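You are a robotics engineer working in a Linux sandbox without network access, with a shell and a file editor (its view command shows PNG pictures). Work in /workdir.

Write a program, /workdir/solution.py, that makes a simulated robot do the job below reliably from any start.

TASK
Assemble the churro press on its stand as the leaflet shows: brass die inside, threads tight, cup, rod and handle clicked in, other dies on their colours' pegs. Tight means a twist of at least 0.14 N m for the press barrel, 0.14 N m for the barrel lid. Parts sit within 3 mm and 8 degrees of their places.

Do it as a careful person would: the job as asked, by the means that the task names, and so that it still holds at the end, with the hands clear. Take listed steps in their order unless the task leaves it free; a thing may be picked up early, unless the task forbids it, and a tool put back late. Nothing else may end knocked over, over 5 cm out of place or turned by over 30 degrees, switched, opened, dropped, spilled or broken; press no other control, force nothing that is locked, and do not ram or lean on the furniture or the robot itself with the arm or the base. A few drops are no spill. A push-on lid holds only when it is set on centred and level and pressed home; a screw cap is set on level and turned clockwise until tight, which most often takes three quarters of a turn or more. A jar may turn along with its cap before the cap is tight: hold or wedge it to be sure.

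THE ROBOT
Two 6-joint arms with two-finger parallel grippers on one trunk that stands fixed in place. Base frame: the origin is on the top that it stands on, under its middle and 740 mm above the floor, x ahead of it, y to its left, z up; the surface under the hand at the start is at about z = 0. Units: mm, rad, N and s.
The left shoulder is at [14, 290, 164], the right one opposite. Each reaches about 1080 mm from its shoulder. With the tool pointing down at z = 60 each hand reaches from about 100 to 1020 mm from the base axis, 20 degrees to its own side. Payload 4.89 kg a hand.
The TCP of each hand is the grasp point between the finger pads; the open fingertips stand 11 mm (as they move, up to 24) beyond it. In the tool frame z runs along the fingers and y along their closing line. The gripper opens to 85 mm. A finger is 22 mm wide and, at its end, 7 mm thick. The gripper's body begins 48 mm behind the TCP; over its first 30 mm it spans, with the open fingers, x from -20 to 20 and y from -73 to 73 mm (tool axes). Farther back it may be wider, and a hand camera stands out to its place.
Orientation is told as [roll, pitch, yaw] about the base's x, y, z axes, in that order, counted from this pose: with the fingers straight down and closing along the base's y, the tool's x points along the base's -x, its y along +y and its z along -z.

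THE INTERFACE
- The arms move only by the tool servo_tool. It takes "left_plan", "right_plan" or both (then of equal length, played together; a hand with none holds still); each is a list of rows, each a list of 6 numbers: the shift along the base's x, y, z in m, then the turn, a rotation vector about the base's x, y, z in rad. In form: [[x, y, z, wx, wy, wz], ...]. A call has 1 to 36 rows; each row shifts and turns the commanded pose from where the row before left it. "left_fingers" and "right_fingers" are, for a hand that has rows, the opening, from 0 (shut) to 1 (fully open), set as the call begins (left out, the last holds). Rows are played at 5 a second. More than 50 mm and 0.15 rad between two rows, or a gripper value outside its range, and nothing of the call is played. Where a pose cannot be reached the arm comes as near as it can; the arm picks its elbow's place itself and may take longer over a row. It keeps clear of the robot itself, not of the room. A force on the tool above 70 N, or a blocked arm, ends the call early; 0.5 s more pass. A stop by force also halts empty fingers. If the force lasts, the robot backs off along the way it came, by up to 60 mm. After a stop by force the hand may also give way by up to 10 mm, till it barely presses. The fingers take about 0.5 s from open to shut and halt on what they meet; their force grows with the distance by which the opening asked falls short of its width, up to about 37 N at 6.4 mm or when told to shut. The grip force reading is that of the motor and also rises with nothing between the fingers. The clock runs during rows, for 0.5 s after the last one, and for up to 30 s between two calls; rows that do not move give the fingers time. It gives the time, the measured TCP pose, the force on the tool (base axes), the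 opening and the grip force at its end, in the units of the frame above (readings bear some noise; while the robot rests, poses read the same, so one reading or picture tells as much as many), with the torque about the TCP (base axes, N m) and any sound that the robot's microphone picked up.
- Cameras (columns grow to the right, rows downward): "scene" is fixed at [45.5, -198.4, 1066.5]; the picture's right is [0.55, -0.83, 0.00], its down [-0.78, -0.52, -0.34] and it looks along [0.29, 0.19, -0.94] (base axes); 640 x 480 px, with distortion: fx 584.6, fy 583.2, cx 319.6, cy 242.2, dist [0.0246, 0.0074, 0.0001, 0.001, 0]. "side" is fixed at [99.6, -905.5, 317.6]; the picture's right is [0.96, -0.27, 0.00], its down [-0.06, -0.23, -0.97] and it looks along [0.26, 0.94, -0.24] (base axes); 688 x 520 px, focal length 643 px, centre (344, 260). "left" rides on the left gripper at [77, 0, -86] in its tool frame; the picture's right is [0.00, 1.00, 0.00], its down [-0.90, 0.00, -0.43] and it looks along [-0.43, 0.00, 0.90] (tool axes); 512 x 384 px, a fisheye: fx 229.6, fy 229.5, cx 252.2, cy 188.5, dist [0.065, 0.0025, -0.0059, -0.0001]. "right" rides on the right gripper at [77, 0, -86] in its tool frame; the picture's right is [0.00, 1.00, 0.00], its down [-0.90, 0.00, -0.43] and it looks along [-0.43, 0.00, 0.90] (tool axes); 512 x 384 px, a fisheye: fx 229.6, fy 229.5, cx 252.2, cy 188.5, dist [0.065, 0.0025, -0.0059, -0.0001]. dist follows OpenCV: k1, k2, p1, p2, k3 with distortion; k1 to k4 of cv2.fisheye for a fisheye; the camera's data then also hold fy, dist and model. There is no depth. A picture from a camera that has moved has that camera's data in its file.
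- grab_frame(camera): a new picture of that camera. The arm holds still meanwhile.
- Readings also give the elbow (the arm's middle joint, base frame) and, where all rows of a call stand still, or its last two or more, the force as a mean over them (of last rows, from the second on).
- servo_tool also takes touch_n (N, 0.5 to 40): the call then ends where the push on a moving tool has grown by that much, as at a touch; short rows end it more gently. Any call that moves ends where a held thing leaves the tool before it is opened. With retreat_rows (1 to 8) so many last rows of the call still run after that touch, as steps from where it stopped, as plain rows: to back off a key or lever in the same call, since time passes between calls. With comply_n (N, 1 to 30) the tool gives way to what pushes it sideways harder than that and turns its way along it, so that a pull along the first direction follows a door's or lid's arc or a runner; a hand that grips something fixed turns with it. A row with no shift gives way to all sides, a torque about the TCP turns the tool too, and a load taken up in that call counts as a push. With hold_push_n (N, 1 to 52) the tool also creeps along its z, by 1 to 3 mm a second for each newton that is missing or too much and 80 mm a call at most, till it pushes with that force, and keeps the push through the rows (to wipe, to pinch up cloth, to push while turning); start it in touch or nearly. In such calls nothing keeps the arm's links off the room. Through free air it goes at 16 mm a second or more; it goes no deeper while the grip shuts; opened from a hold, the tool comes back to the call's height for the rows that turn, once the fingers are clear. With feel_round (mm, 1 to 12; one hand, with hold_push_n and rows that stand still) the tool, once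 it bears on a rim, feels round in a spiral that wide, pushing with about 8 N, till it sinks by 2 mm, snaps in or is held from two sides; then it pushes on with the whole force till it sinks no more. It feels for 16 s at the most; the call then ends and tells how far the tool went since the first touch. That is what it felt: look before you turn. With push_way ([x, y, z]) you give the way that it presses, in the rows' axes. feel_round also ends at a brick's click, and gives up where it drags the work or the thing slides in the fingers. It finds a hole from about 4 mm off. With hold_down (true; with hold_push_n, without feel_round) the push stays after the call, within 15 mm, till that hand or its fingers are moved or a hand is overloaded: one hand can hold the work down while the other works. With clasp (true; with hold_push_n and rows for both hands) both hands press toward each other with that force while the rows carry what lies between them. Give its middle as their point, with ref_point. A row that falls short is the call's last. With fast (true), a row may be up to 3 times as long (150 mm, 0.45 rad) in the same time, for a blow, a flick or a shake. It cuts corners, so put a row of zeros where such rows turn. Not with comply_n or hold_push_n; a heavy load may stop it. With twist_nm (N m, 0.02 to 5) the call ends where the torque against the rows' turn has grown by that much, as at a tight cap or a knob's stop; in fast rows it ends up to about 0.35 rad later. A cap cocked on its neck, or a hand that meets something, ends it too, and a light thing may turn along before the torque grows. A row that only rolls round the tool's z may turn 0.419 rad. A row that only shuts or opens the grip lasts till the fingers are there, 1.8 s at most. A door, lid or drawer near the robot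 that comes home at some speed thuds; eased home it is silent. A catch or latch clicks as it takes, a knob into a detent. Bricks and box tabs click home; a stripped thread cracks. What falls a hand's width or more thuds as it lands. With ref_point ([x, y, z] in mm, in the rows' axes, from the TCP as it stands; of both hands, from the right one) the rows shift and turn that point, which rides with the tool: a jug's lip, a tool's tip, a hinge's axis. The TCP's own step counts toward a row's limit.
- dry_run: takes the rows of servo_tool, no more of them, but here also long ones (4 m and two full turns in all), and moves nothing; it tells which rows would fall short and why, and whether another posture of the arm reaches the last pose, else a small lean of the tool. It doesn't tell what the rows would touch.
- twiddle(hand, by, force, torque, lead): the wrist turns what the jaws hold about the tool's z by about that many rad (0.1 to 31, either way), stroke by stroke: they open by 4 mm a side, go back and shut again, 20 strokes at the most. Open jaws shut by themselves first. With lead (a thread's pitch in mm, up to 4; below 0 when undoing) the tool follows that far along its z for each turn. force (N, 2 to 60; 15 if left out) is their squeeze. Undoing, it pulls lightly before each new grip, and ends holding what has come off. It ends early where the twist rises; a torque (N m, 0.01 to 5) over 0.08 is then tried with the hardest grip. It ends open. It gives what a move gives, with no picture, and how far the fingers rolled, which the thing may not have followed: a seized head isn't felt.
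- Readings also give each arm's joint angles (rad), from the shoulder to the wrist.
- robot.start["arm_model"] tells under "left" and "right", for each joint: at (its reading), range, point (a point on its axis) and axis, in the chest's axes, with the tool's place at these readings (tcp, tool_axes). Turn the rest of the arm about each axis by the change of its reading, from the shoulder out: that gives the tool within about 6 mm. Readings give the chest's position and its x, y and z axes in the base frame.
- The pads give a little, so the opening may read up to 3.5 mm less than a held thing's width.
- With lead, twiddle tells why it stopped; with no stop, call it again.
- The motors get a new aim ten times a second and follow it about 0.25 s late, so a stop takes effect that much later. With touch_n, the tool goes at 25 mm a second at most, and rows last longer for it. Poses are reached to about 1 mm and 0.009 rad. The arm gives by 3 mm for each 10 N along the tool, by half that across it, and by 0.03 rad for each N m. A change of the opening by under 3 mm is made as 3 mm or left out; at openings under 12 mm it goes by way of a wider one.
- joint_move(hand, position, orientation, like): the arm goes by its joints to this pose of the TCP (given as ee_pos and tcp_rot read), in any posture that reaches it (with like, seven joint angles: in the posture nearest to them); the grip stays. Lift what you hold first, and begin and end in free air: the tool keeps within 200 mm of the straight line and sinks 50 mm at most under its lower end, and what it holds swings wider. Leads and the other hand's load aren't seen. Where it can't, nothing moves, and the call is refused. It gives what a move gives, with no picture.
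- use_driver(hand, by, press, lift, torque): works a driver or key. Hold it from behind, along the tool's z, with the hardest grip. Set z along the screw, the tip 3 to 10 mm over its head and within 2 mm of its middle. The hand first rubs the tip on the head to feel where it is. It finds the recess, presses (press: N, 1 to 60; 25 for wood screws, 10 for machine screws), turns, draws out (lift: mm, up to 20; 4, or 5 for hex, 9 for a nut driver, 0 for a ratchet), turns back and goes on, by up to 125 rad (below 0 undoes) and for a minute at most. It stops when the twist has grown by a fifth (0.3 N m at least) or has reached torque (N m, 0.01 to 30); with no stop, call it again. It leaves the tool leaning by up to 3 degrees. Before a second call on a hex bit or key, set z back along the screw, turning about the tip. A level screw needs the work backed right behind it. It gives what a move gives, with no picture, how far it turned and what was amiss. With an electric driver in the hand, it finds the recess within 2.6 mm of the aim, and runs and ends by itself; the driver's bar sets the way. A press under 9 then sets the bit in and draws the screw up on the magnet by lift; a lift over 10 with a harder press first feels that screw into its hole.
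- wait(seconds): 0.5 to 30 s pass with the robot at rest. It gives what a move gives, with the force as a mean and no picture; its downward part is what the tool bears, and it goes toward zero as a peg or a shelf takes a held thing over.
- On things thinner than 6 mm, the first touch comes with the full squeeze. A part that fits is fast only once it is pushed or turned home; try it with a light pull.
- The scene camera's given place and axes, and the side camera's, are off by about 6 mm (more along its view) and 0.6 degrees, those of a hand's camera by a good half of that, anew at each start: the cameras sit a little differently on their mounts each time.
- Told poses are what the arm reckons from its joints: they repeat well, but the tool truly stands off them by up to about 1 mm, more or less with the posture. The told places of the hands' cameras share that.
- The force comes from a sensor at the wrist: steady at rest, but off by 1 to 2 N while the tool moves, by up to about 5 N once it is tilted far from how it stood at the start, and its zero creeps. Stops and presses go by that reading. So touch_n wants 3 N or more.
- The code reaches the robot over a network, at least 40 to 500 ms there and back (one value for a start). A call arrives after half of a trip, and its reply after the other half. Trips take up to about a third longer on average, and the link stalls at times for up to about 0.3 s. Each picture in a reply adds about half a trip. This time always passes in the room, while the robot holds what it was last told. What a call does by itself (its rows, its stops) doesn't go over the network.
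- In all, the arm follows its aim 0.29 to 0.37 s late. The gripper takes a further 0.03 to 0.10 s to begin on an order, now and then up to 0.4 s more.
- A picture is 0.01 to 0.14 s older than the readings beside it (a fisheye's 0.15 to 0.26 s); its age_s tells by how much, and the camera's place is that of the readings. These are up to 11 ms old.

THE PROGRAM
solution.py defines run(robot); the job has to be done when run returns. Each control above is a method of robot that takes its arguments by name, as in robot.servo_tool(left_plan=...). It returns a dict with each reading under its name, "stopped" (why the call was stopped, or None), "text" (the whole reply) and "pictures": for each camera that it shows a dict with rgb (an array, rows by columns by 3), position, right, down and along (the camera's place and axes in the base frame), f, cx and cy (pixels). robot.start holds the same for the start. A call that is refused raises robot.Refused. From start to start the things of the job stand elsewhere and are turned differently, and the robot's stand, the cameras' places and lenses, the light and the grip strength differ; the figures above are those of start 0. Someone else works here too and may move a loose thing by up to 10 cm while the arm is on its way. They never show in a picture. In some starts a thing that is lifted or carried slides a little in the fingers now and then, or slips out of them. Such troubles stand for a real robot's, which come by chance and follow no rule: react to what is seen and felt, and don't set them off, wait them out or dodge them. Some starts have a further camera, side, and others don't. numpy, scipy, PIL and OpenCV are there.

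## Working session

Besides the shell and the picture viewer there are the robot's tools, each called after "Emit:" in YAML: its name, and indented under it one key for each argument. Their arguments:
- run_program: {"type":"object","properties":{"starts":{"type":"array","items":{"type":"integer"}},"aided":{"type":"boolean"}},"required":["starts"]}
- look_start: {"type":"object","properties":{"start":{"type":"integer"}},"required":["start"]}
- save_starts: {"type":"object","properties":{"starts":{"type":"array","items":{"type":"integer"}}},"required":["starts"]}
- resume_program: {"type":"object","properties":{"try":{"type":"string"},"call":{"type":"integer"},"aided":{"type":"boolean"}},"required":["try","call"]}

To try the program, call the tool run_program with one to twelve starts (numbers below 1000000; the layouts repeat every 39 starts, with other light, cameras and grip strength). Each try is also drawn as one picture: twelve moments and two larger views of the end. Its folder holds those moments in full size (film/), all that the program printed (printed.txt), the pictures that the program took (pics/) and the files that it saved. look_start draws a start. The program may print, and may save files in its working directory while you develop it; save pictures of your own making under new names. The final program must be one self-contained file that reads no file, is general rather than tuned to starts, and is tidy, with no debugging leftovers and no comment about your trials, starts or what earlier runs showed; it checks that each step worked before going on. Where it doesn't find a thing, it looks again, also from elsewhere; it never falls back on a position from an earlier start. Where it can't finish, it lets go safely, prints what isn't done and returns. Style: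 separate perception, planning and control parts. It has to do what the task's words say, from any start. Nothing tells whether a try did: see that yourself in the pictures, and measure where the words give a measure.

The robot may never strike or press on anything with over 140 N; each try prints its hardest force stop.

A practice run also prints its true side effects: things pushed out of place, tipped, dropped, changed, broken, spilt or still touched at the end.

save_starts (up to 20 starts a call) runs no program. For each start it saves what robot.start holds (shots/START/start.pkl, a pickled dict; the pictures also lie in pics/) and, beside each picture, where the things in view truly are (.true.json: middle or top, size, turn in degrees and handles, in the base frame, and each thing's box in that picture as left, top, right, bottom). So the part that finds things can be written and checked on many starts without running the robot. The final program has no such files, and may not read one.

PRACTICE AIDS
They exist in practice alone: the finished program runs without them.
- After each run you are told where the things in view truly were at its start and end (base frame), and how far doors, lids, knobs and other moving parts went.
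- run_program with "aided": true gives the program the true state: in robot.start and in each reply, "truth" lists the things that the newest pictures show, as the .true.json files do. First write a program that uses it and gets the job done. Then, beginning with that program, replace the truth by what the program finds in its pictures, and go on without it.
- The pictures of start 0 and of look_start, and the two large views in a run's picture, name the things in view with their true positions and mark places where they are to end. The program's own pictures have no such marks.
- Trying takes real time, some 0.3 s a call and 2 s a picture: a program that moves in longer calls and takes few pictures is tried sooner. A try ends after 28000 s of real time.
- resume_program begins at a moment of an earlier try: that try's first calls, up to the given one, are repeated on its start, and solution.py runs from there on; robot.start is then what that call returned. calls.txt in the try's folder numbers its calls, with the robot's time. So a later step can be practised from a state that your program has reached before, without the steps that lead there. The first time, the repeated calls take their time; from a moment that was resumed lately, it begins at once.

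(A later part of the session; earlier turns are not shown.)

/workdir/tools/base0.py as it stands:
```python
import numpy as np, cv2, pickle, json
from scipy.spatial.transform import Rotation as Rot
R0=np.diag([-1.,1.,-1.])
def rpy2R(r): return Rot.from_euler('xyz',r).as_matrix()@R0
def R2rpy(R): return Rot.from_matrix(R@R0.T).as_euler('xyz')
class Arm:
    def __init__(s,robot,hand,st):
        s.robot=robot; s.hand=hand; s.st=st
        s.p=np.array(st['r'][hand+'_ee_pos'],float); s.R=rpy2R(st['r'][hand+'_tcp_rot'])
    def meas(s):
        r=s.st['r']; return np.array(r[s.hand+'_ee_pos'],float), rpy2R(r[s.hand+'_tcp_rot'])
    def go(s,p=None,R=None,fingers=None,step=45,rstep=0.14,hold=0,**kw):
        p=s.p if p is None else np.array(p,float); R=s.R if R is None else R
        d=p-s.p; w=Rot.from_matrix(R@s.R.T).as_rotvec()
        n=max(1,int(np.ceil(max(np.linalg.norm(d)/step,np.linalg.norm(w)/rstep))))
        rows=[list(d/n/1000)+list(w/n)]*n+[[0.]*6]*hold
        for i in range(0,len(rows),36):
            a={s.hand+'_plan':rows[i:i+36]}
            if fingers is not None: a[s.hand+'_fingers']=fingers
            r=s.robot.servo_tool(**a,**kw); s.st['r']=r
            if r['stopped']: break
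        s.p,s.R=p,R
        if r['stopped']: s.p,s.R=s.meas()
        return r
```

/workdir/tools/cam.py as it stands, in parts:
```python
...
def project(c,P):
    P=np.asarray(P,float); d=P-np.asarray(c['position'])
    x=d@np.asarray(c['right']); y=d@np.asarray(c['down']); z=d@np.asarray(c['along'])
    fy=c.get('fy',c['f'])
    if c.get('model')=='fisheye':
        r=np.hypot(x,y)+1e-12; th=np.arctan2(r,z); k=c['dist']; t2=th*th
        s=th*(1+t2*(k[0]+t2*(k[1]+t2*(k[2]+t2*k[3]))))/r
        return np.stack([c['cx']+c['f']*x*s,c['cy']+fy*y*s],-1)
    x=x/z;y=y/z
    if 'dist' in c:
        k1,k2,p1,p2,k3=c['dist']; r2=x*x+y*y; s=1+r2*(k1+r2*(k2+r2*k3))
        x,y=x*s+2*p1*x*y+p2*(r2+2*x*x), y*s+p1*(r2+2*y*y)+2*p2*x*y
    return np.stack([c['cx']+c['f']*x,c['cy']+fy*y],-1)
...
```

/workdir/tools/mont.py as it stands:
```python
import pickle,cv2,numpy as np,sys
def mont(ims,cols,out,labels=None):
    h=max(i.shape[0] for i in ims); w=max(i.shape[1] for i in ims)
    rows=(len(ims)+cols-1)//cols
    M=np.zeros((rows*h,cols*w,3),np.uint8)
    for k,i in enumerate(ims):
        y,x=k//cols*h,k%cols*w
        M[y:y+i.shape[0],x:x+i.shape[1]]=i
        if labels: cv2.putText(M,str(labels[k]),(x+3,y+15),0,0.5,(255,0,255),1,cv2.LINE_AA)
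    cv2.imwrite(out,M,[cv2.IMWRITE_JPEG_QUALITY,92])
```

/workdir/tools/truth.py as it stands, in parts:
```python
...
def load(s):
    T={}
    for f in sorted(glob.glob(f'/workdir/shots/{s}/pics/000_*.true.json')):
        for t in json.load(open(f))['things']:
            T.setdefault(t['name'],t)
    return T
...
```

View /workdir/view/a.jpg

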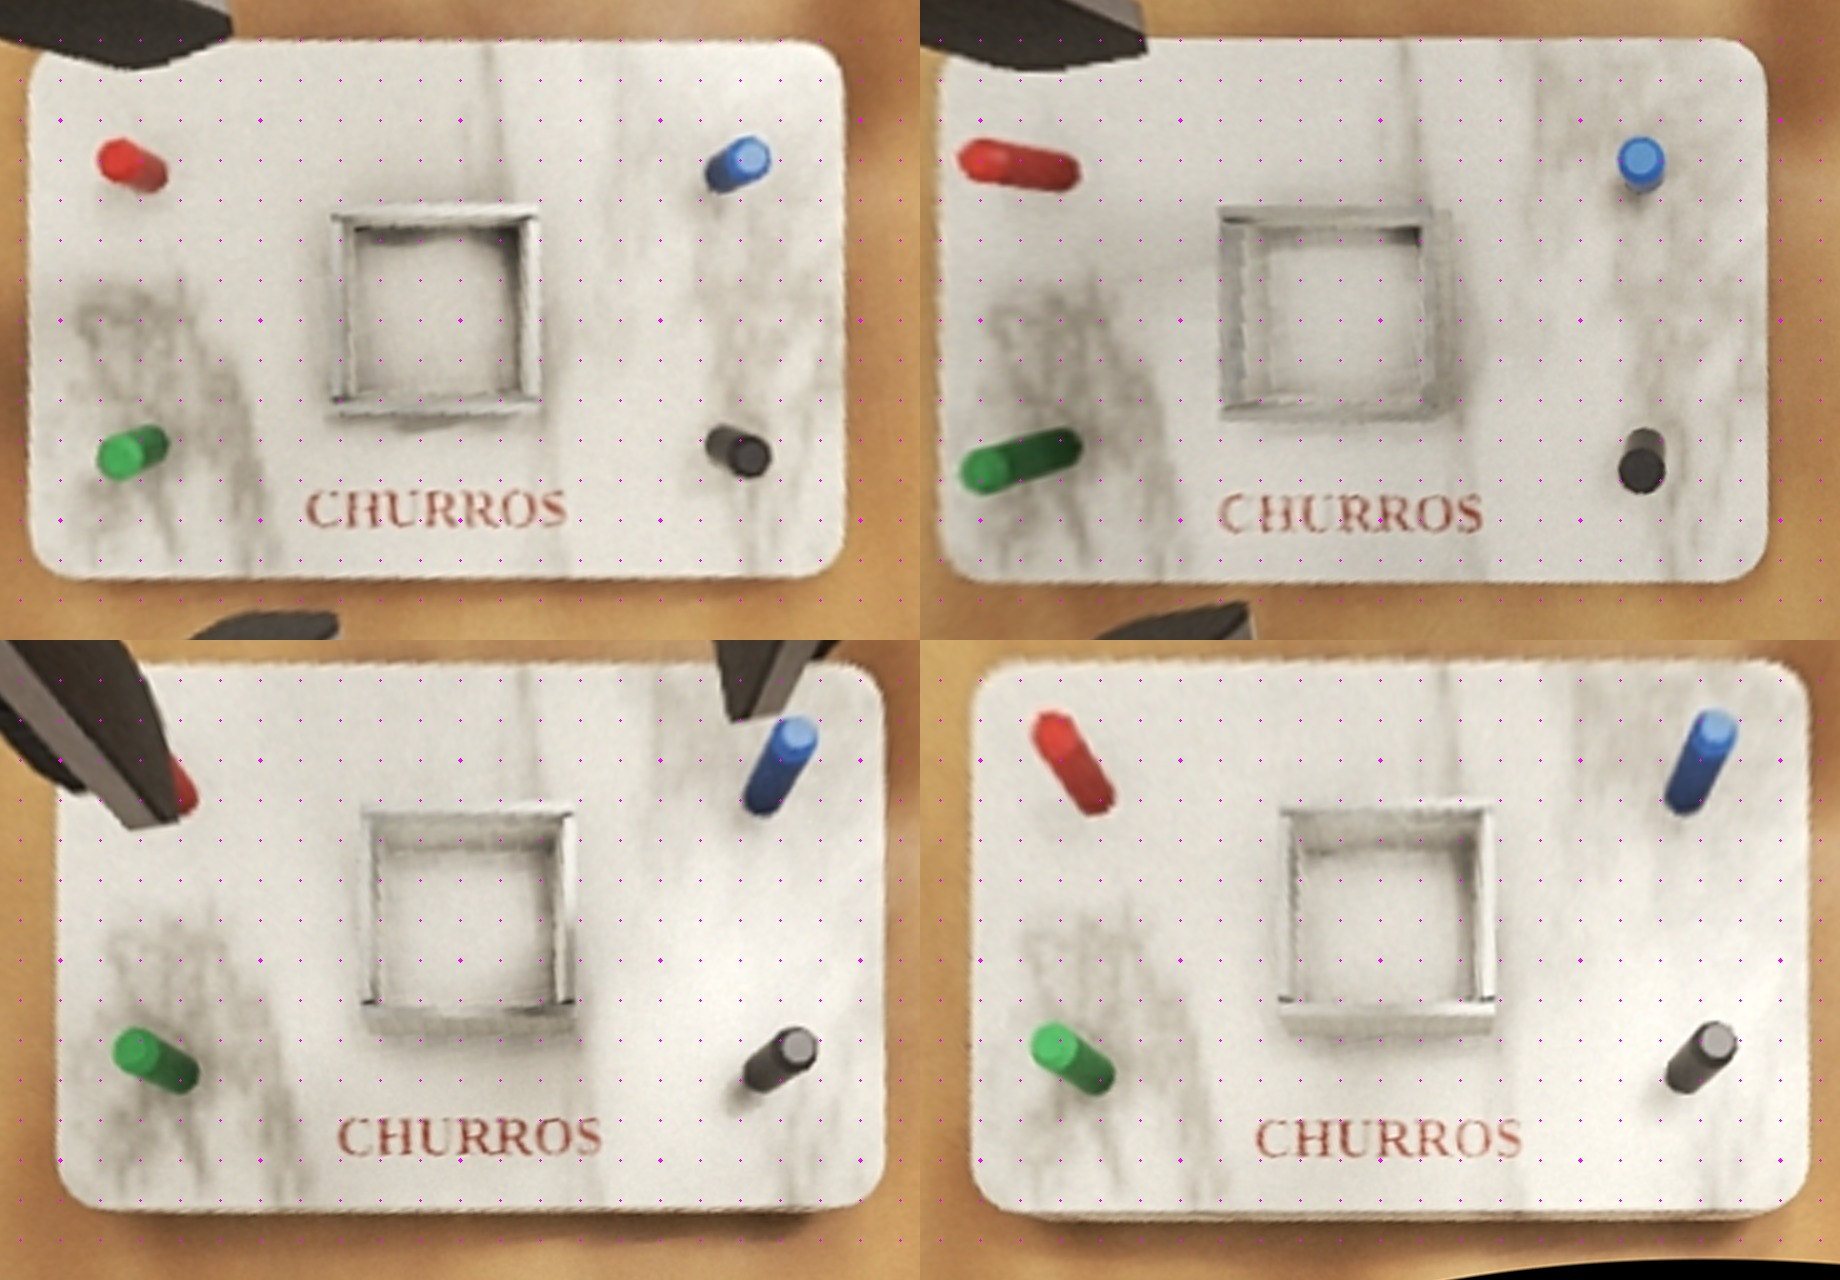

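```bash
cd /workdir; cat tools/base0.py > solution.py; cat >> solution.py <<'E'
CAM=np.array([77,0,-86.]); AL=np.array([-0.43,0,0.903])
def run(robot):
    st={'r':robot.start}
    T={t['name']:t for t in robot.start['truth']}
    L=Arm(robot,'left',st); R=Arm(robot,'right',st)
    c=lambda n:np.array(T[n]['centre'])
    def pic(h,name):
        r=robot.grab_frame(camera=h); p=dict(r['pictures'][h])
        p['tool']=(st['r'][h+'_ee_pos'],st['r'][h+'_tcp_rot']); p['truth']=r['truth']; p['w']=st['r'][h+'_grip_width']
        pickle.dump(p,open(name+'.pkl','wb'))
        return r
    def dry(A,p,Rr):
        d=np.array(p)-A.p; w=Rot.from_matrix(Rr@A.R.T).as_rotvec()
        return robot.dry_run(**{A.hand+'_plan':[list(d/1000)+list(w)]})
    L.go([350,300,340],rpy2R([0,0.2,0]),hold=2); R.go([350,-300,340],rpy2R([0,0.2,0]),hold=2)
    pic('left','overL'); pic('right','overR')
    r=dry(L,[212,400,15],rpy2R([0,0,0])); print(r)
    for p in ([212,400,15],[225,395,15],[250,400,15],[84,205,10],[44,-169,11]):
        for yaw in (-2.5,-1.57,0,1.57,2.5):
            print(p,yaw,dry(L,p,rpy2R([0,0,yaw]))['text'])
    print(dry(R,[212,400,15],rpy2R([0,0,0]))['text'])
    s=c('marble stand')
    for A in (L,R):
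        home=A.p.copy()
        k=0
        for yaw,pitch,z,off in ((0,0,130,25),(1.5,0,130,25),(1.5,0.35,110,50),(0,-0.35,130,-10),(-1.5,0,130,25),(-1.5,0,200,45),(0,0,70,0)):
            p=[s[0]+off*np.cos(yaw),s[1]+off*np.sin(yaw),z]
            if k==0: A.go([p[0],p[1],250])
            r=A.go(p,rpy2R([0,pitch,yaw]),hold=3); print(np.round(p),r[A.hand+'_ee_pos'],r[A.hand+'_tcp_rot'],r['stopped'])
            pic(A.hand,f'{A.hand}_stand{k}'); k+=1
        A.go([A.p[0],A.p[1],250]); A.go(home)
E
```

```text
(no output)
```

Emit:
run_program:
  starts: [2]
  aided: true

```text
start 2: the program ran to its end; ended at 70 s after 65 calls; force stops 0; side effects: none; picture: runs/005_start2/film.png
truly, at the start (base frame, mm): marble stand middle [355.0, -35.0, 19.0], turned 168.0 degrees; red churro die middle [218.0, 231.0, 13.0], turned 86.0 degrees; green churro die middle [368.0, 207.0, 15.0], turned 162.0 degrees; blue churro die middle [287.0, 326.0, 15.0], turned -79.0 degrees; black churro die middle [340.0, 382.0, 15.0], turned -3.0 degrees; brass churro die middle [432.0, 210.0, 15.0], turned -123.0 degrees; piston middle [371.0, -443.0, 18.0], turned 39.0 degrees; buffer ring middle [506.0, -442.0, 12.0], turned 36.0 degrees; nozzle cup middle [470.0, 326.0, 23.0], turned -91.0 degrees; press barrel middle [477.0, -221.0, 35.0], turned 64.0 degrees; piston rod middle [470.0, -390.0, 76.0], turned -90.0 degrees; barrel lid middle [382.0, -206.0, 17.0], turned -154.0 degrees; cross handle middle [288.0, -342.0, 19.0], turned 25.0 degrees; churro press leaflet middle [651.0, 44.0, 133.0], turned -87.0 degrees; churro press board middle [375.0, -315.0, 10.0], turned -90.0 degrees; churro press board middle [370.0, 308.0, 4.0], turned -91.0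 degrees
truly, at the end (base frame, mm): marble stand middle [355.0, -35.0, 19.0], turned 168.0 degrees; red churro die middle [218.0, 231.0, 13.0], turned 86.0 degrees; green churro die middle [368.0, 207.0, 15.0], turned 162.0 degrees; blue churro die middle [287.0, 326.0, 15.0], turned -79.0 degrees; black churro die middle [340.0, 382.0, 15.0], turned -3.0 degrees; brass churro die middle [432.0, 210.0, 15.0], turned -123.0 degrees; piston middle [371.0, -443.0, 18.0], turned 39.0 degrees; buffer ring middle [506.0, -442.0, 12.0], turned 36.0 degrees; nozzle cup middle [470.0, 326.0, 23.0], turned -91.0 degrees; press barrel middle [477.0, -221.0, 35.0], turned 64.0 degrees; piston rod middle [470.0, -390.0, 76.0], turned -90.0 degrees; barrel lid middle [382.0, -206.0, 17.0], turned -154.0 degrees; cross handle middle [288.0, -342.0, 19.0], turned 25.0 degrees; churro press board middle [370.0, 308.0, 4.0], turned -91.0 degrees; churro press board middle [375.0, -315.0, 10.0], turned -90.0 degrees
(row 1: the arm would meet the robot's body; short by 172.0 mm and 0.995 rad; another posture of the arm reaches the last pose)
[44, -169, 11] -2.5 left hand would fall short: row 1 (row 1: the arm would meet the other arm; short by 20.0 mm and 0.07 rad; no clear posture reaches the last pose from here; it does with the tool turned by [-0.157, 0.209, 0.0] rad about the base axes)
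[44, -169, 11] -1.57 left hand would fall short: row 1 (row 1: the arm would meet the other arm; short by 30.0 mm and 0.07 rad; no clear posture reaches the last pose from here; it does with the tool turned by [-0.192, 0.192, 0.0] rad about the base axes)
[44, -169, 11] 0 left hand would fall short: row 1 (row 1: the arm would meet the other arm; short by 39.0 mm and 0.017 rad; no clear posture reaches the last pose from here; it does with the tool turned by [-0.367, 0.367, 0.0] rad about the base axes)
[44, -169, 11] 1.57 left hand would fall short: row 1 (row 1: the arm would meet the other arm; short by 89.0 mm and 0.209 rad; no clear posture reaches the last pose from here)
[44, -169, 11] 2.5 left hand would fall short: row 1 (row 1: joint 6 at its end (1 is at the shoulder); short by 152.0 mm and 0.576 rad; no clear posture reaches the last pose from here; it does with the tool turned by [-0.209, 0.157, 0.0] rad about the base axes)
right hand would fall short: row 1 (row 1: the arm would meet the other arm; short by 155.0 mm and 0.035 rad; no clear posture reaches the last pose from here; it does with the tool turned by [0.0, 0.262, 0.0] rad about the base axes)
[380. -35. 130.] [380.3, -35.8, 130.9] [0.002, -0.002, -0.002] None
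[357. -10. 130.] [357.4, -10.3, 130.4] [-0.002, -0.004, 1.497] None
[359.  15. 110.] [359.3, 14.4, 110.2] [0.002, 0.349, 1.497] None
[345. -35. 130.] [345.7, -36.3, 130.5] [0.005, -0.353, -0.001] None
[357. -60. 130.] [357.8, -60.9, 131.1] [-0.005, -0.002, -1.501] None
[358. -80. 200.] [359.0, -81.3, 200.8] [-0.005, -0.002, -1.501] None
[355. -35.  70.] [356.0, -36.1, 70.6] [-0.002, 0.003, 0.0] None
[380. -35. 130.] [380.2, -34.8, 130.3] [0.004, 0.002, 0.002] None
[357. -10. 130.] [357.5, -9.1, 130.1] [0.002, 0.003, 1.494] None
[359.  15. 110.] [358.7, 15.7, 109.7] [-0.004, 0.351, 1.499] None
[345. -35. 130.] [345.8, -35.1, 130.6] [0.002, -0.351, -0.002] None
[357. -60. 130.] [357.7, -60.1, 130.2] [0.0, 0.002, -1.497] None
[358. -80. 200.] [359.3, -80.5, 200.1] [0.0, 0.0, -1.497] None
[355. -35.  70.] [355.4, -35.6, 70.7] [0.002, 0.003, -0.005] None
```

```bash
cd /workdir; head -22 runs/005_start2/printed.txt | cut -c1-330; python3 -c "
import sys; sys.path.insert(0,'tools')
from mont import *
D='runs/005_start2/'
N='overL overR left_stand0 left_stand1 left_stand2 left_stand3 right_stand5 right_stand6'.split()
ims=[pickle.load(open(D+n+'.pkl','rb'))['rgb'][:,:,::-1] for n in N]
mont(ims,4,'view/a.jpg',N)
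"
```

```text
{'stopped': None, 'text': "left hand would fall short: row 1 (row 1: the arm would meet the robot's body; short by 108.0 mm and 0.052 rad; no clear posture reaches the last pose from here; it does with the tool turned by [-0.367, 0.367, 0.0] rad about the base axes)", 'left hand would fall short': "row 1 (row 1: the arm would me
[212, 400, 15] -2.5 left hand would fall short: row 1 (row 1: the arm would meet the robot's body; short by 76.0 mm and 0.524 rad; no clear posture reaches the last pose from here; it does with the tool turned by [0.209, 0.157, 0.0] rad about the base axes)
[212, 400, 15] -1.57 left hand would fall short: row 1 (row 1: the arm would meet the robot's body; short by 115.0 mm and 0.506 rad; no clear posture reaches the last pose from here; it does with the tool turned by [0.0, 0.524, 0.0] rad about the base axes)
[212, 400, 15] 0 left hand would fall short: row 1 (row 1: the arm would meet the robot's body; short by 108.0 mm and 0.052 rad; no clear posture reaches the last pose from here; it does with the tool turned by [-0.367, 0.367, 0.0] rad about the base axes)
[212, 400, 15] 1.57 left hand would fall short: row 1 (row 1: the arm would meet the robot's body; short by 103.0 mm and 0.436 rad; no clear posture reaches the last pose from here; it does with the tool turned by [0.0, 0.524, 0.0] rad about the base axes)
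[212, 400, 15] 2.5 left hand would fall short: row 1 (row 1: the arm would meet the robot's body; short by 132.0 mm and 0.89 rad; no clear posture reaches the last pose from here; it does with the tool turned by [0.157, 0.209, 0.0] rad about the base axes)
[225, 395, 15] -2.5 left hand would fall short: row 1 (row 1: the arm would meet the robot's body; short by 62.0 mm and 0.436 rad; no clear posture reaches the last pose from here; it does with the tool turned by [0.262, -0.035, 0.0] rad about the base axes)
[225, 395, 15] -1.57 left hand would fall short: row 1 (row 1: the arm would meet the robot's body; short by 90.0 mm and 0.384 rad; no clear posture reaches the last pose from here; it does with the tool turned by [0.262, 0.0, 0.0] rad about the base axes)
[225, 395, 15] 0 left hand would fall short: row 1 (row 1: the arm would meet the robot's body; short by 94.0 mm and 0.052 rad; no clear posture reaches the last pose from here; it does with the tool turned by [-0.367, 0.367, 0.0] rad about the base axes)
[225, 395, 15] 1.57 left hand would fall short: row 1 (row 1: the arm would meet the robot's body; short by 78.0 mm and 0.332 rad; no clear posture reaches the last pose from here; it does with the tool turned by [0.262, 0.0, 0.0] rad about the base axes)
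[225, 395, 15] 2.5 left hand would fall short: row 1 (row 1: the arm would meet the robot's body; short by 118.0 mm and 0.82 rad; no clear posture reaches the last pose from here; it does with the tool turned by [0.262, 0.035, 0.0] rad about the base axes)
[250, 400, 15] -2.5 left hand would fall short: row 1 (row 1: the arm would meet the robot's body; short by 51.0 mm and 0.367 rad; another posture of the arm reaches the last pose)
[250, 400, 15] -1.57 left hand would fall short: row 1 (row 1: the arm would meet the robot's body; short by 51.0 mm and 0.227 rad; another posture of the arm reaches the last pose)
[250, 400, 15] 0 left hand would fall short: row 1 (row 1: the arm would meet the robot's body; short by 61.0 mm and 0.035 rad; no clear posture reaches the last pose from here; it does with the tool turned by [0.0, 0.262, 0.0] rad about the base axes)
[250, 400, 15] 1.57 left hand would fall short: row 1 (row 1: the arm would meet the robot's body; short by 50.0 mm and 0.209 rad; another posture of the arm reaches the last pose)
[250, 400, 15] 2.5 left hand would fall short: row 1 (row 1: the arm would meet the robot's body; short by 51.0 mm and 0.367 rad; another posture of the arm reaches the last pose)
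[84, 205, 10] -2.5 left hand would fall short: row 1 (row 1: the arm would meet the robot's body; short by 59.0 mm and 0.332 rad; another posture of the arm reaches the last pose)
[84, 205, 10] -1.57 left hand would fall short: row 1 (row 1: the arm would meet the robot's body; short by 62.0 mm and 0.227 rad; another posture of the arm reaches the last pose)
[84, 205, 10] 0 left hand would fall short: row 1 (row 1: the arm would meet the robot's body; short by 119.0 mm and 0.07 rad; another posture of the arm reaches the last pose)
[84, 205, 10] 1.57 left hand would fall short: row 1 (row 1: the arm would meet the robot's body; short by 158.0 mm and 0.576 rad; another posture of the arm reaches the last pose)
[84, 205, 10] 2.5 left hand would fall short: row 1 (row 1: the arm would meet the robot's body; short by 172.0 mm and 0.995 rad; another posture of the arm reaches the last pose)
[44, -169, 11] -2.5 left hand would fall short: row 1 (row 1: the arm would meet the other arm; short by 20.0 mm and 0.07 rad; no clear posture reaches the last pose from here; it does with the tool turned by [-0.157, 0.209, 0.0] rad about the base axes)
```

View /workdir/view/a.jpg

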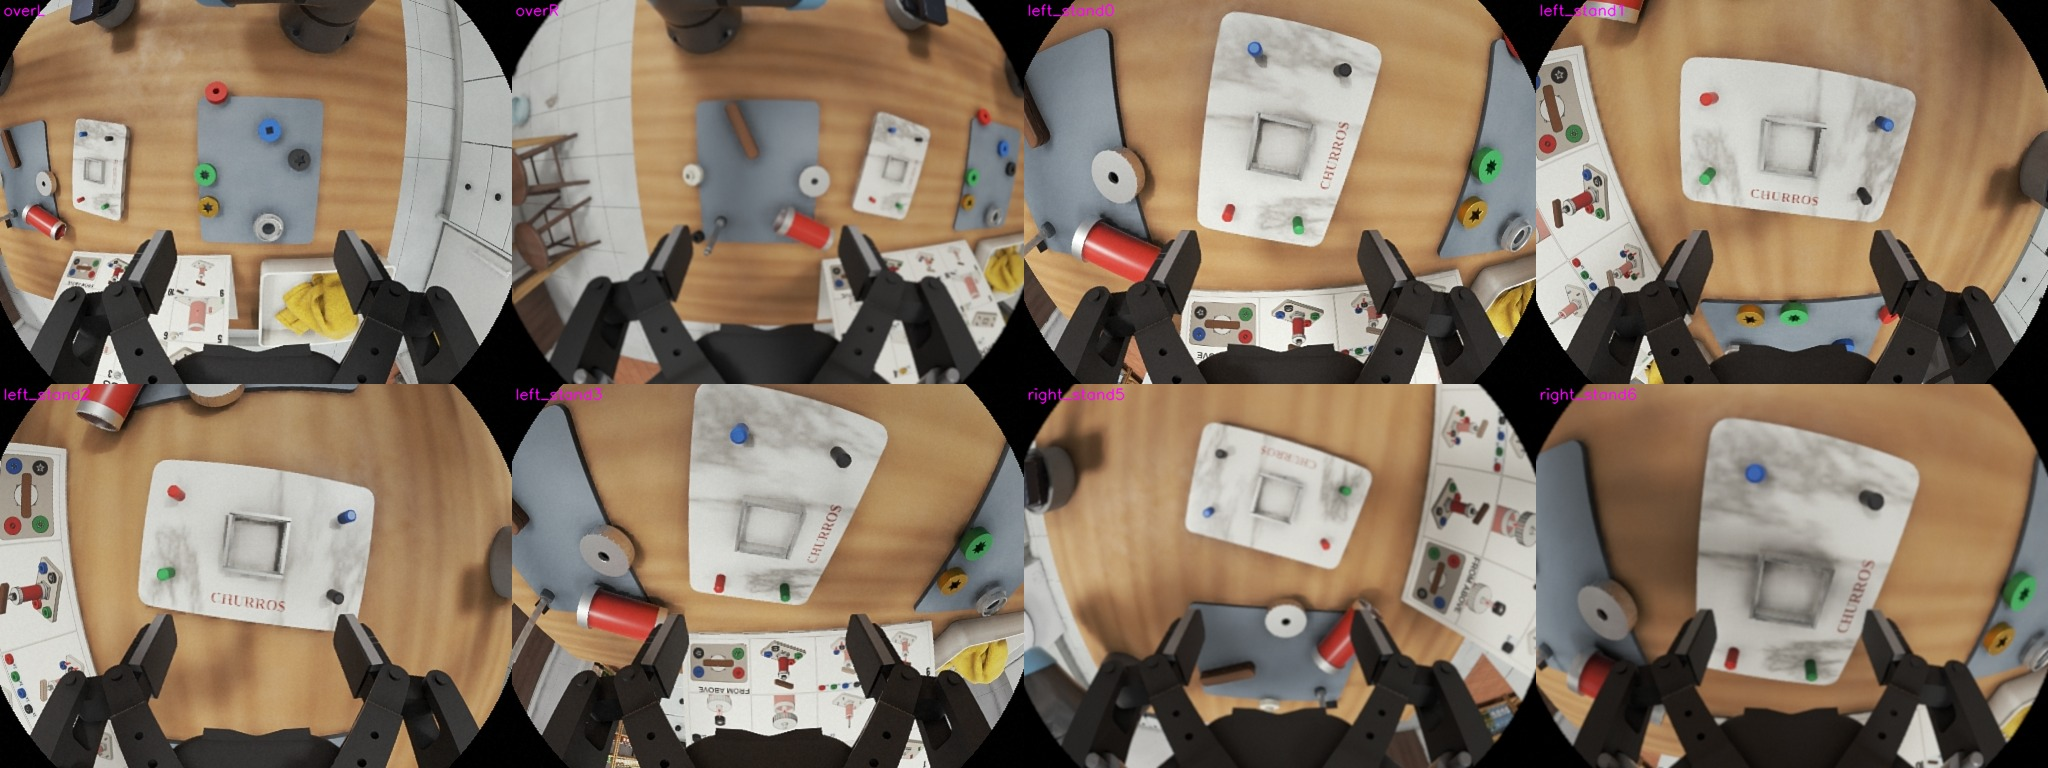

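```bash
mkdir -p /workdir/src; cd /workdir; cat > src/a_geometry.py <<'E'
"""Assembles the churro press on its stand, in the order of the leaflet.

The file has five parts: geometry (poses and shapes), perception (cameras,
detection, model fitting), planning (kinematics, clearance, grasps), control
(arm motions and contact skills) and the job itself.  Lengths are in mm.
"""
import itertools

import cv2
import numpy as np
from scipy import ndimage
from scipy.spatial.transform import Rotation

# ============================================================================
# Geometry
# ============================================================================

X, Y, Z = np.eye(3)
TOOL_DOWN = np.diag([-1.0, 1.0, -1.0])


def turn(vector):
    return cv2.Rodrigues(np.asarray(vector, float))[0]


def turn_vector(matrix):
    return Rotation.from_matrix(matrix).as_rotvec()


def pose(position=(0, 0, 0), rotation=None):
    matrix = np.eye(4)
    matrix[:3, 3] = position
    if rotation is not None:
        matrix[:3, :3] = rotation
    return matrix


def spin(angle):
    return pose(rotation=turn(Z * angle))


def shifted(frame, shift):
    return pose(frame[:3, 3] + shift, frame[:3, :3])


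def invert(frame):
    return pose(-frame[:3, :3].T @ frame[:3, 3], frame[:3, :3].T)


def apply(frame, points):
    return np.asarray(points) @ frame[:3, :3].T + frame[:3, 3]


def norm(vector):
    return float(np.linalg.norm(vector))


def unit(vectors):
    return vectors / (np.linalg.norm(vectors, axis=-1, keepdims=True) + 1e-12)


def wrap(angle, period=2 * np.pi):
    return (angle + period / 2) % period - period / 2


def heading(angle):
    return np.array([np.cos(angle), np.sin(angle), 0.0])


def bearing(vector):
    return float(np.arctan2(vector[1], vector[0]))


def angle_between(a, b):
    return float(np.arctan2(norm(np.cross(a, b)), np.dot(a, b)))


def swing(a, b):
    """The shortest rotation that takes direction a to direction b."""
    axis = np.cross(a, b)
    if norm(axis) < 1e-9:
        axis = np.cross(a, X if abs(a[0]) < 0.9 else Y)
    return turn(unit(axis) * angle_between(a, b))


def tool_rotation(yaw, pitch=0.0):
    """Fingers down; a positive pitch raises the hand camera."""
    return turn(Z * yaw) @ turn(Y * pitch) @ TOOL_DOWN


class Prism:
    """An upright rounded rectangle, hollow if it has a wall thickness."""

    def __init__(self, half, corner, bottom, top, wall=None, centre=(0, 0), colour=None):
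        self.half, self.corner = np.array(half, float), corner
        self.bottom, self.top, self.wall = bottom, top, wall
        self.centre, self.colour = np.array(centre, float), colour
        self.low = np.append(self.centre - self.half, bottom)
        self.high = np.append(self.centre + self.half, top)

    def distance(self, points):
        q = np.abs(points[..., :2] - self.centre) - self.half + self.corner
        side = (np.hypot(np.maximum(q[..., 0], 0), np.maximum(q[..., 1], 0))
                + np.minimum(np.maximum(q[..., 0], q[..., 1]), 0) - self.corner)
        if self.wall:
            side = np.maximum(side, -side - self.wall)
        face = np.maximum(self.bottom - points[..., 2], points[..., 2] - self.top)
        return (np.hypot(np.maximum(side, 0), np.maximum(face, 0))
                + np.minimum(np.maximum(side, face), 0))

    def contour(self, inset, spacing):
        """Evenly spaced points of the outline, with their outward normals."""
        radius = max(self.corner - inset, 0.2)
        core = self.half - inset - radius
        points, normals = [], []
        for quarter, sign in enumerate(((1, 1), (-1, 1), (-1, -1), (1, -1))):
            start = quarter * np.pi / 2
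            out = heading(start)[:2]
            length = 2 * core[1 - quarter % 2]
            count = int(round(length / spacing))
            back = (np.arange(count) + 0.5) / max(count, 1) * length
            points.append(core * sign + radius * out + back[:, None] * [out[1], -out[0]])
            normals.append(np.tile(out, (count, 1)))
            count = int(round(radius * np.pi / 2 / spacing))
            angles = start + (np.arange(count) + 0.5) / max(count, 1) * np.pi / 2
            arc = np.column_stack([np.cos(angles), np.sin(angles)])
            points.append(core * sign + radius * arc)
            normals.append(arc)
        return np.vstack(points) + self.centre, np.vstack(normals)

    def edges(self, eye, spacing):
        """Points and tangents of the rims and of the silhouette seen from eye."""
        points, tangents = [], []
        spacing = min(spacing, self.half.min() / 2.5)
        for inset in (0, self.wall) if self.wall else (0,):
            flat, normals = self.contour(inset, spacing)
            for height in (self.bottom, self.top):
                points.append(np.column_stack([flat, np.full(len(flat), height)]))
                tangents.append(np.column_stack([-normals[:, 1], normals[:, 0], 0 * flat[:, 0]]))
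        count = max(int((self.top - self.bottom) / spacing), 1)
        heights = self.bottom + (np.arange(count) + 0.5) / count * (self.top - self.bottom)
        for flat in self.grazing_points(eye[:2]):
            points.append(np.column_stack([np.tile(flat, (count, 1)), heights]))
            tangents.append(np.tile(Z, (count, 1)))
        return np.vstack(points), np.vstack(tangents)

    def grazing_points(self, eye):
        if self.distance(np.append(eye, self.top)) < 3 or np.all(np.abs(eye - self.centre) < self.half):
            return []
        found = []
        for sign in itertools.product((-1, 1), repeat=2):
            hub = self.centre + (self.half - self.corner) * sign
            spread = np.arccos(min(self.corner / norm(eye - hub), 1))
            found += [hub + self.corner * heading(bearing(eye - hub) + s * spread)[:2] for s in (-1, 1)]
        sides = [wrap(bearing(p - eye) - bearing(self.centre - eye)) for p in found]
        return [found[int(np.argmin(sides))], found[int(np.argmax(sides))]]

    def blocks(self, points, eye, margin):
        """Which of the points does this prism, grown by margin, hide from eye?"""
        way = eye - points
        way = np.where(np.abs(way) < 1e-9, 1e-9, way)
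        near, far = (self.low - margin - points) / way, (self.high + margin - points) / way
        enter = np.maximum(np.minimum(near, far).max(axis=1), 0)
        leave = np.minimum(np.maximum(near, far).min(axis=1), 1)
        hit = np.flatnonzero(enter < leave)
        steps = enter[hit, None] + (leave - enter)[hit, None] * np.linspace(0.01, 0.99, 24)
        samples = points[hit, None] + steps[..., None] * way[hit, None]
        hidden = np.zeros(len(points), bool)
        hidden[hit] = (self.distance(samples) < margin).any(axis=1)
        return hidden


def tube(outer, inner, bottom, top, centre=(0, 0), colour=None):
    return Prism((outer, outer), outer, bottom, top, outer - inner if inner else None, centre, colour)


def box(x_range, y_range, z_range, corner=1.0):
    low, high = np.transpose([sorted(x_range), sorted(y_range)])
    return Prism((high - low) / 2, corner, min(z_range), max(z_range), centre=(high + low) / 2)


class Shape:
    """A union of prisms; z = 0 is the foot of the thing and z is its axis."""

    def __init__(self, *prisms):
        self.prisms = prisms
        self.height = max(p.top for p in prisms)
        self.radius = max(p.half.max() for p in prisms)

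    def distance(self, points):
        return np.min([p.distance(points) for p in self.prisms], axis=0)

    def blocks(self, points, eye, margin):
        return np.any([p.blocks(points, eye, margin) for p in self.prisms], axis=0)

    def edges(self, eye, spacing):
        parts = [p.edges(eye, spacing) for p in self.prisms]
        points, tangents = (np.vstack(column) for column in zip(*parts))
        seen = ~self.blocks(points, eye, -0.15)
        return points[seen], tangents[seen]
E
cat > src/b_camera.py <<'E'


# ============================================================================
# Perception
# ============================================================================

class View:
    """One picture with its lens and the camera's pose in the base frame."""

    def __init__(self, picture, correction=None, hand=()):
        axes = np.column_stack([picture[k] for k in ("right", "down", "along")])
        self.told = pose(picture["position"], Rotation.from_matrix(axes).as_matrix())
        self.pose = self.told if correction is None else self.told @ correction
        self.hand = list(hand)
        self.focal = np.array([picture["f"], picture.get("fy", picture["f"])])
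        self.centre = np.array([picture["cx"], picture["cy"]])
        self.dist = np.array(picture.get("dist", np.zeros(5)), float)
        self.fisheye = picture.get("model") == "fisheye"
        self.rgb = np.asarray(picture["rgb"], np.float32)
        self.size = np.array(self.rgb.shape[1::-1])

    @property
    def eye(self):
        return self.pose[:3, 3]

    def project(self, points, camera=None):
        camera = self.pose if camera is None else camera
        local = (np.asarray(points, float) - camera[:3, 3]) @ camera[:3, :3]
        radius = np.hypot(local[..., 0], local[..., 1]) + 1e-9
        angle = np.arctan2(radius, local[..., 2])
        k = self.dist
        if self.fisheye:
            r = np.minimum(angle, 1.6)
            bent = r * np.polyval([k[3], k[2], k[1], k[0], 1], r * r)
        else:
            r = np.tan(np.minimum(angle, 1.2))
            bent = r * np.polyval([k[4], k[1], k[0], 1], r * r)
        return self.centre + self.focal * local[..., :2] * (bent / radius)[..., None]

    def in_picture(self, pixels, border=4):
        inside = np.all((pixels > border) & (pixels < self.size - 1 - border), axis=-1)
        if self.fisheye:
            inside &= np.linalg.norm(pixels - self.centre, axis=-1) < 0.49 * self.size[0] - border
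        return inside

    def sees(self, points, obstacles=(), margin=1.5):
        seen = self.in_picture(self.project(points))
        for shape, frame in itertools.chain(self.hand, obstacles):
            back = invert(frame)
            seen[seen] = ~shape.blocks(apply(back, points[seen]), apply(back, self.eye), margin)
        return seen

    def sample(self, pixels, image=None):
        image = self.rgb if image is None else image
        flat = np.asarray(pixels, np.float32).reshape(-1, 2)
        padded = np.resize(flat, (len(flat) // 1024 + 1, 1024, 2))
        values = cv2.remap(image, padded, None, cv2.INTER_LINEAR, borderMode=cv2.BORDER_REPLICATE)
        return values.reshape(-1, *image.shape[2:])[:len(flat)].reshape(pixels.shape[:-1] + image.shape[2:])


def visible_edges(view, shape, frame, obstacles=(), spacing=3.0):
    """The model's edge points that this view shows, with pixels and pixel normals."""
    eye = apply(invert(frame), view.eye)
    points, tangents = shape.edges(eye, spacing * norm(eye) / view.focal[0])
    seen = view.sees(apply(frame, points), obstacles)
    points, tangents = points[seen], tangents[seen]
    pixels = view.project(apply(frame, points))
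    along = unit(view.project(apply(frame, points + 0.2 * tangents)) - pixels)
    return points, pixels, along[:, ::-1] * [1, -1]


def find_edges(view, pixels, normals, reach):
    """For each pixel the nearest strong colour step along its normal: offset and strength."""
    offsets = np.arange(-reach - 2, reach + 2.01, 0.5)
    line = pixels[:, None] + offsets[:, None] * normals[:, None]
    along = normals[:, None, ::-1] * [1, -1]
    profile = sum(view.sample(line + step * along) for step in (-1.0, 0.0, 1.0)) / 3
    slope = 2 * np.linalg.norm(ndimage.gaussian_filter1d(profile, 1.2, axis=1, order=1, mode="nearest"), axis=2)
    peak = np.zeros(slope.shape, bool)
    peak[:, 3:-3] = (slope[:, 3:-3] >= slope[:, 2:-4]) & (slope[:, 3:-3] > slope[:, 4:-2])
    merit = peak * np.sqrt(slope) * np.exp(-0.5 * (offsets / (0.8 * reach)) ** 2)
    best = np.clip(merit.argmax(axis=1), 1, len(offsets) - 2)
    rows = np.arange(len(best))
    before, top, after = (slope[rows, best + step] for step in (-1, 0, 1))
    fine = np.clip(0.5 * (before - after) / np.minimum(before - 2 * top + after, -1e-6), -1, 1)
    return offsets[best] + 0.5 * fine, top * peak[rows, best]


class Fit:
    """Moves a shape, and if asked the camera, till its edges meet those in the views.

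    place(x) gives the shape's pose and mount(x) the camera's correction for the
    unknowns x, which start at zero and have the standard deviations spread.
    """

    def __init__(self, views, shape, place, spread, reaches, obstacles=(), mount=None):
        self.views, self.shape, self.place, self.mount = views, shape, place, mount
        spread = np.array(spread, float)
        self.x = np.zeros(len(spread))
        self.support, self.count, self.sigma = 0.0, 0, spread
        for reach in reaches:
            matches = self.match(reach, obstacles)
            if sum(len(m[1]) for m in matches) < 12:
                break
            self.solve(matches, spread, max(0.35, 0.3 * reach))
        self.pose = place(self.x)

    def camera(self, view, x):
        return view.told @ self.mount(x) if self.mount else view.pose

    def match(self, reach, obstacles):
        matches = []
        for view in self.views:
            view.pose = self.camera(view, self.x)
            points, pixels, normals = visible_edges(view, self.shape, self.place(self.x), obstacles)
            if len(points):
                offset, strength = find_edges(view, pixels, normals, reach)
                weight = np.clip((strength - 3) / 15, 0, 1)
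                matches.append((view, points, pixels + offset[:, None] * normals, normals, weight))
        return matches

    def misses(self, matches, x):
        frame = self.place(x)
        return np.concatenate([((view.project(apply(frame, points), self.camera(view, x)) - goal) * normals).sum(axis=1)
                               for view, points, goal, normals, _ in matches])

    def solve(self, matches, spread, scale):
        trust = np.concatenate([m[4] for m in matches])
        miss = self.misses(matches, self.x)
        slopes = np.column_stack([(self.misses(matches, self.x + 1e-3 * step) - miss) / 1e-3
                                  for step in np.diag(spread)])
        change = np.zeros(len(spread))
        for _ in range(8):
            weight = trust / (1 + ((miss + slopes @ change) / scale) ** 2) ** 1.5
            normal = slopes.T @ (weight[:, None] * slopes) + np.eye(len(spread))
            change = -np.linalg.solve(normal, slopes.T @ (weight * miss) + self.x / spread)
        self.x = self.x + change * spread
        self.sigma = np.sqrt(np.diag(np.linalg.inv(normal))) * spread
        self.count = len(miss)
        self.support = float(np.mean((np.abs(miss + slopes @ change) < 0.8) * np.minimum(2 * trust, 1)))
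E
cat > tools/lib.py <<'E'
import sys,glob,pickle,os
sys.path.insert(0,'/workdir/tools')
for _f in sorted(glob.glob('/workdir/src/*.py')):
    exec(compile(open(_f).read(),_f,'exec'))
from mont import mont
np.set_printoptions(precision=2,suppress=True,linewidth=200)
def overlay(view,items,zoom=3,pad=12,obstacles=()):
    P=[visible_edges(view,s,f,obstacles,spacing=3)[1] for s,f in items]
    allp=np.vstack(P)
    if not len(allp): return np.zeros((50,50,3),np.uint8)
    lo=np.maximum(allp.min(0)-pad,0).astype(int); hi=(allp.max(0)+pad).astype(int)
    im=view.rgb[lo[1]:hi[1],lo[0]:hi[0],::-1].astype(np.uint8)
    if zoom>20: zoom=zoom/max(im.shape[:2])
    im=cv2.resize(im,None,fx=zoom,fy=zoom,interpolation=cv2.INTER_CUBIC)
    for k,p in enumerate(P):
        for q in p:
            c=((q-lo+.5)*zoom-.5)*16
            cv2.circle(im,(int(c[0]),int(c[1])),14,[(255,0,255),(0,255,0),(255,255,0)][k%3],-1,cv2.LINE_AA,4)
    return im
E
cat > tools/t1.py <<'E'
exec(open('/workdir/tools/lib.py').read())
def stand(h=18,px=72,py=35,so=24.5,sh=10,a=102.5,b=67.5,c=12):
    return Shape(Prism((a,b),c,0,h),Prism((so,so),0.3,h,h+sh,3),*[tube(5,0,h,38,(px*i,py*j)) for i in(-1,1) for j in (-1,1)])
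D='runs/005_start2/'
import time
for hand in ('left','right'):
    pics=[pickle.load(open(D+f'{hand}_stand{k}.pkl','rb')) for k in range(7)]
    for h in (16,18,20):
        S=stand(h=h)
        views=[View(p) for p in pics]
        t=time.time()
        place=lambda x: pose(np.array([355,-35,0])+x[:3],turn(Z*(np.radians(168)+x[3])))
        mount=lambda x: pose(x[4:7],turn(x[7:10]))
        f=Fit(views,S,place,[5,5,2,.05,4,4,4,.01,.01,.01],[12,8,5,3,2,1.5,1.5],mount=mount)
        print(hand,h,f.x[:3],np.degrees(f.x[3]),f.x[4:7],np.degrees(f.x[7:]),f.support,f.count,f.sigma[:7],time.time()-t)
        if h==18 and hand=='left': mont([overlay(v,[(S,f.pose)],650) for v in views[:6]],3,'view/a.jpg')
E
python3 tools/t1.py
```

```text
left 16 [-0.75  1.16  1.81] 0.0332616360212168 [-2.22 -1.45  4.57] [0.08 0.01 0.08] 0.6477313041687012 4360 [0.04 0.04 0.19 0.   0.29 0.17 0.18] 0.3681468963623047
left 18 [-0.75  1.16 -0.03] 0.04469173379883846 [-2.32 -1.47  4.42] [0.06 0.03 0.09] 0.6583792567253113 4288 [0.04 0.04 0.19 0.   0.29 0.17 0.18] 0.3658733367919922
left 20 [-0.75  1.19 -2.01] -0.029272329817998228 [-2.05 -1.38  4.38] [ 0.08 -0.03  0.12] 0.673423707485199 4214 [0.04 0.04 0.19 0.   0.29 0.17 0.18] 0.3365786075592041
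right 16 [0.4  0.06 2.28] -0.3534204149052558 [-0.02 -0.3  -5.91] [-0.08 -0.1   0.22] 0.6096320152282715 4259 [0.05 0.04 0.2  0.   0.33 0.19 0.19] 0.35068345069885254
right 18 [0.41 0.07 0.39] -0.3614551105877833 [-0.03 -0.23 -6.  ] [-0.07 -0.1   0.23] 0.611289918422699 4195 [0.05 0.04 0.21 0.   0.33 0.19 0.2 ] 0.33880114555358887
right 20 [ 0.38  0.06 -1.71] -0.3247396506366597 [-0.1  -0.33 -5.93] [-0.09 -0.08  0.2 ] 0.6307409405708313 4119 [0.05 0.04 0.21 0.   0.33 0.19 0.2 ] 0.3253464698791504
```

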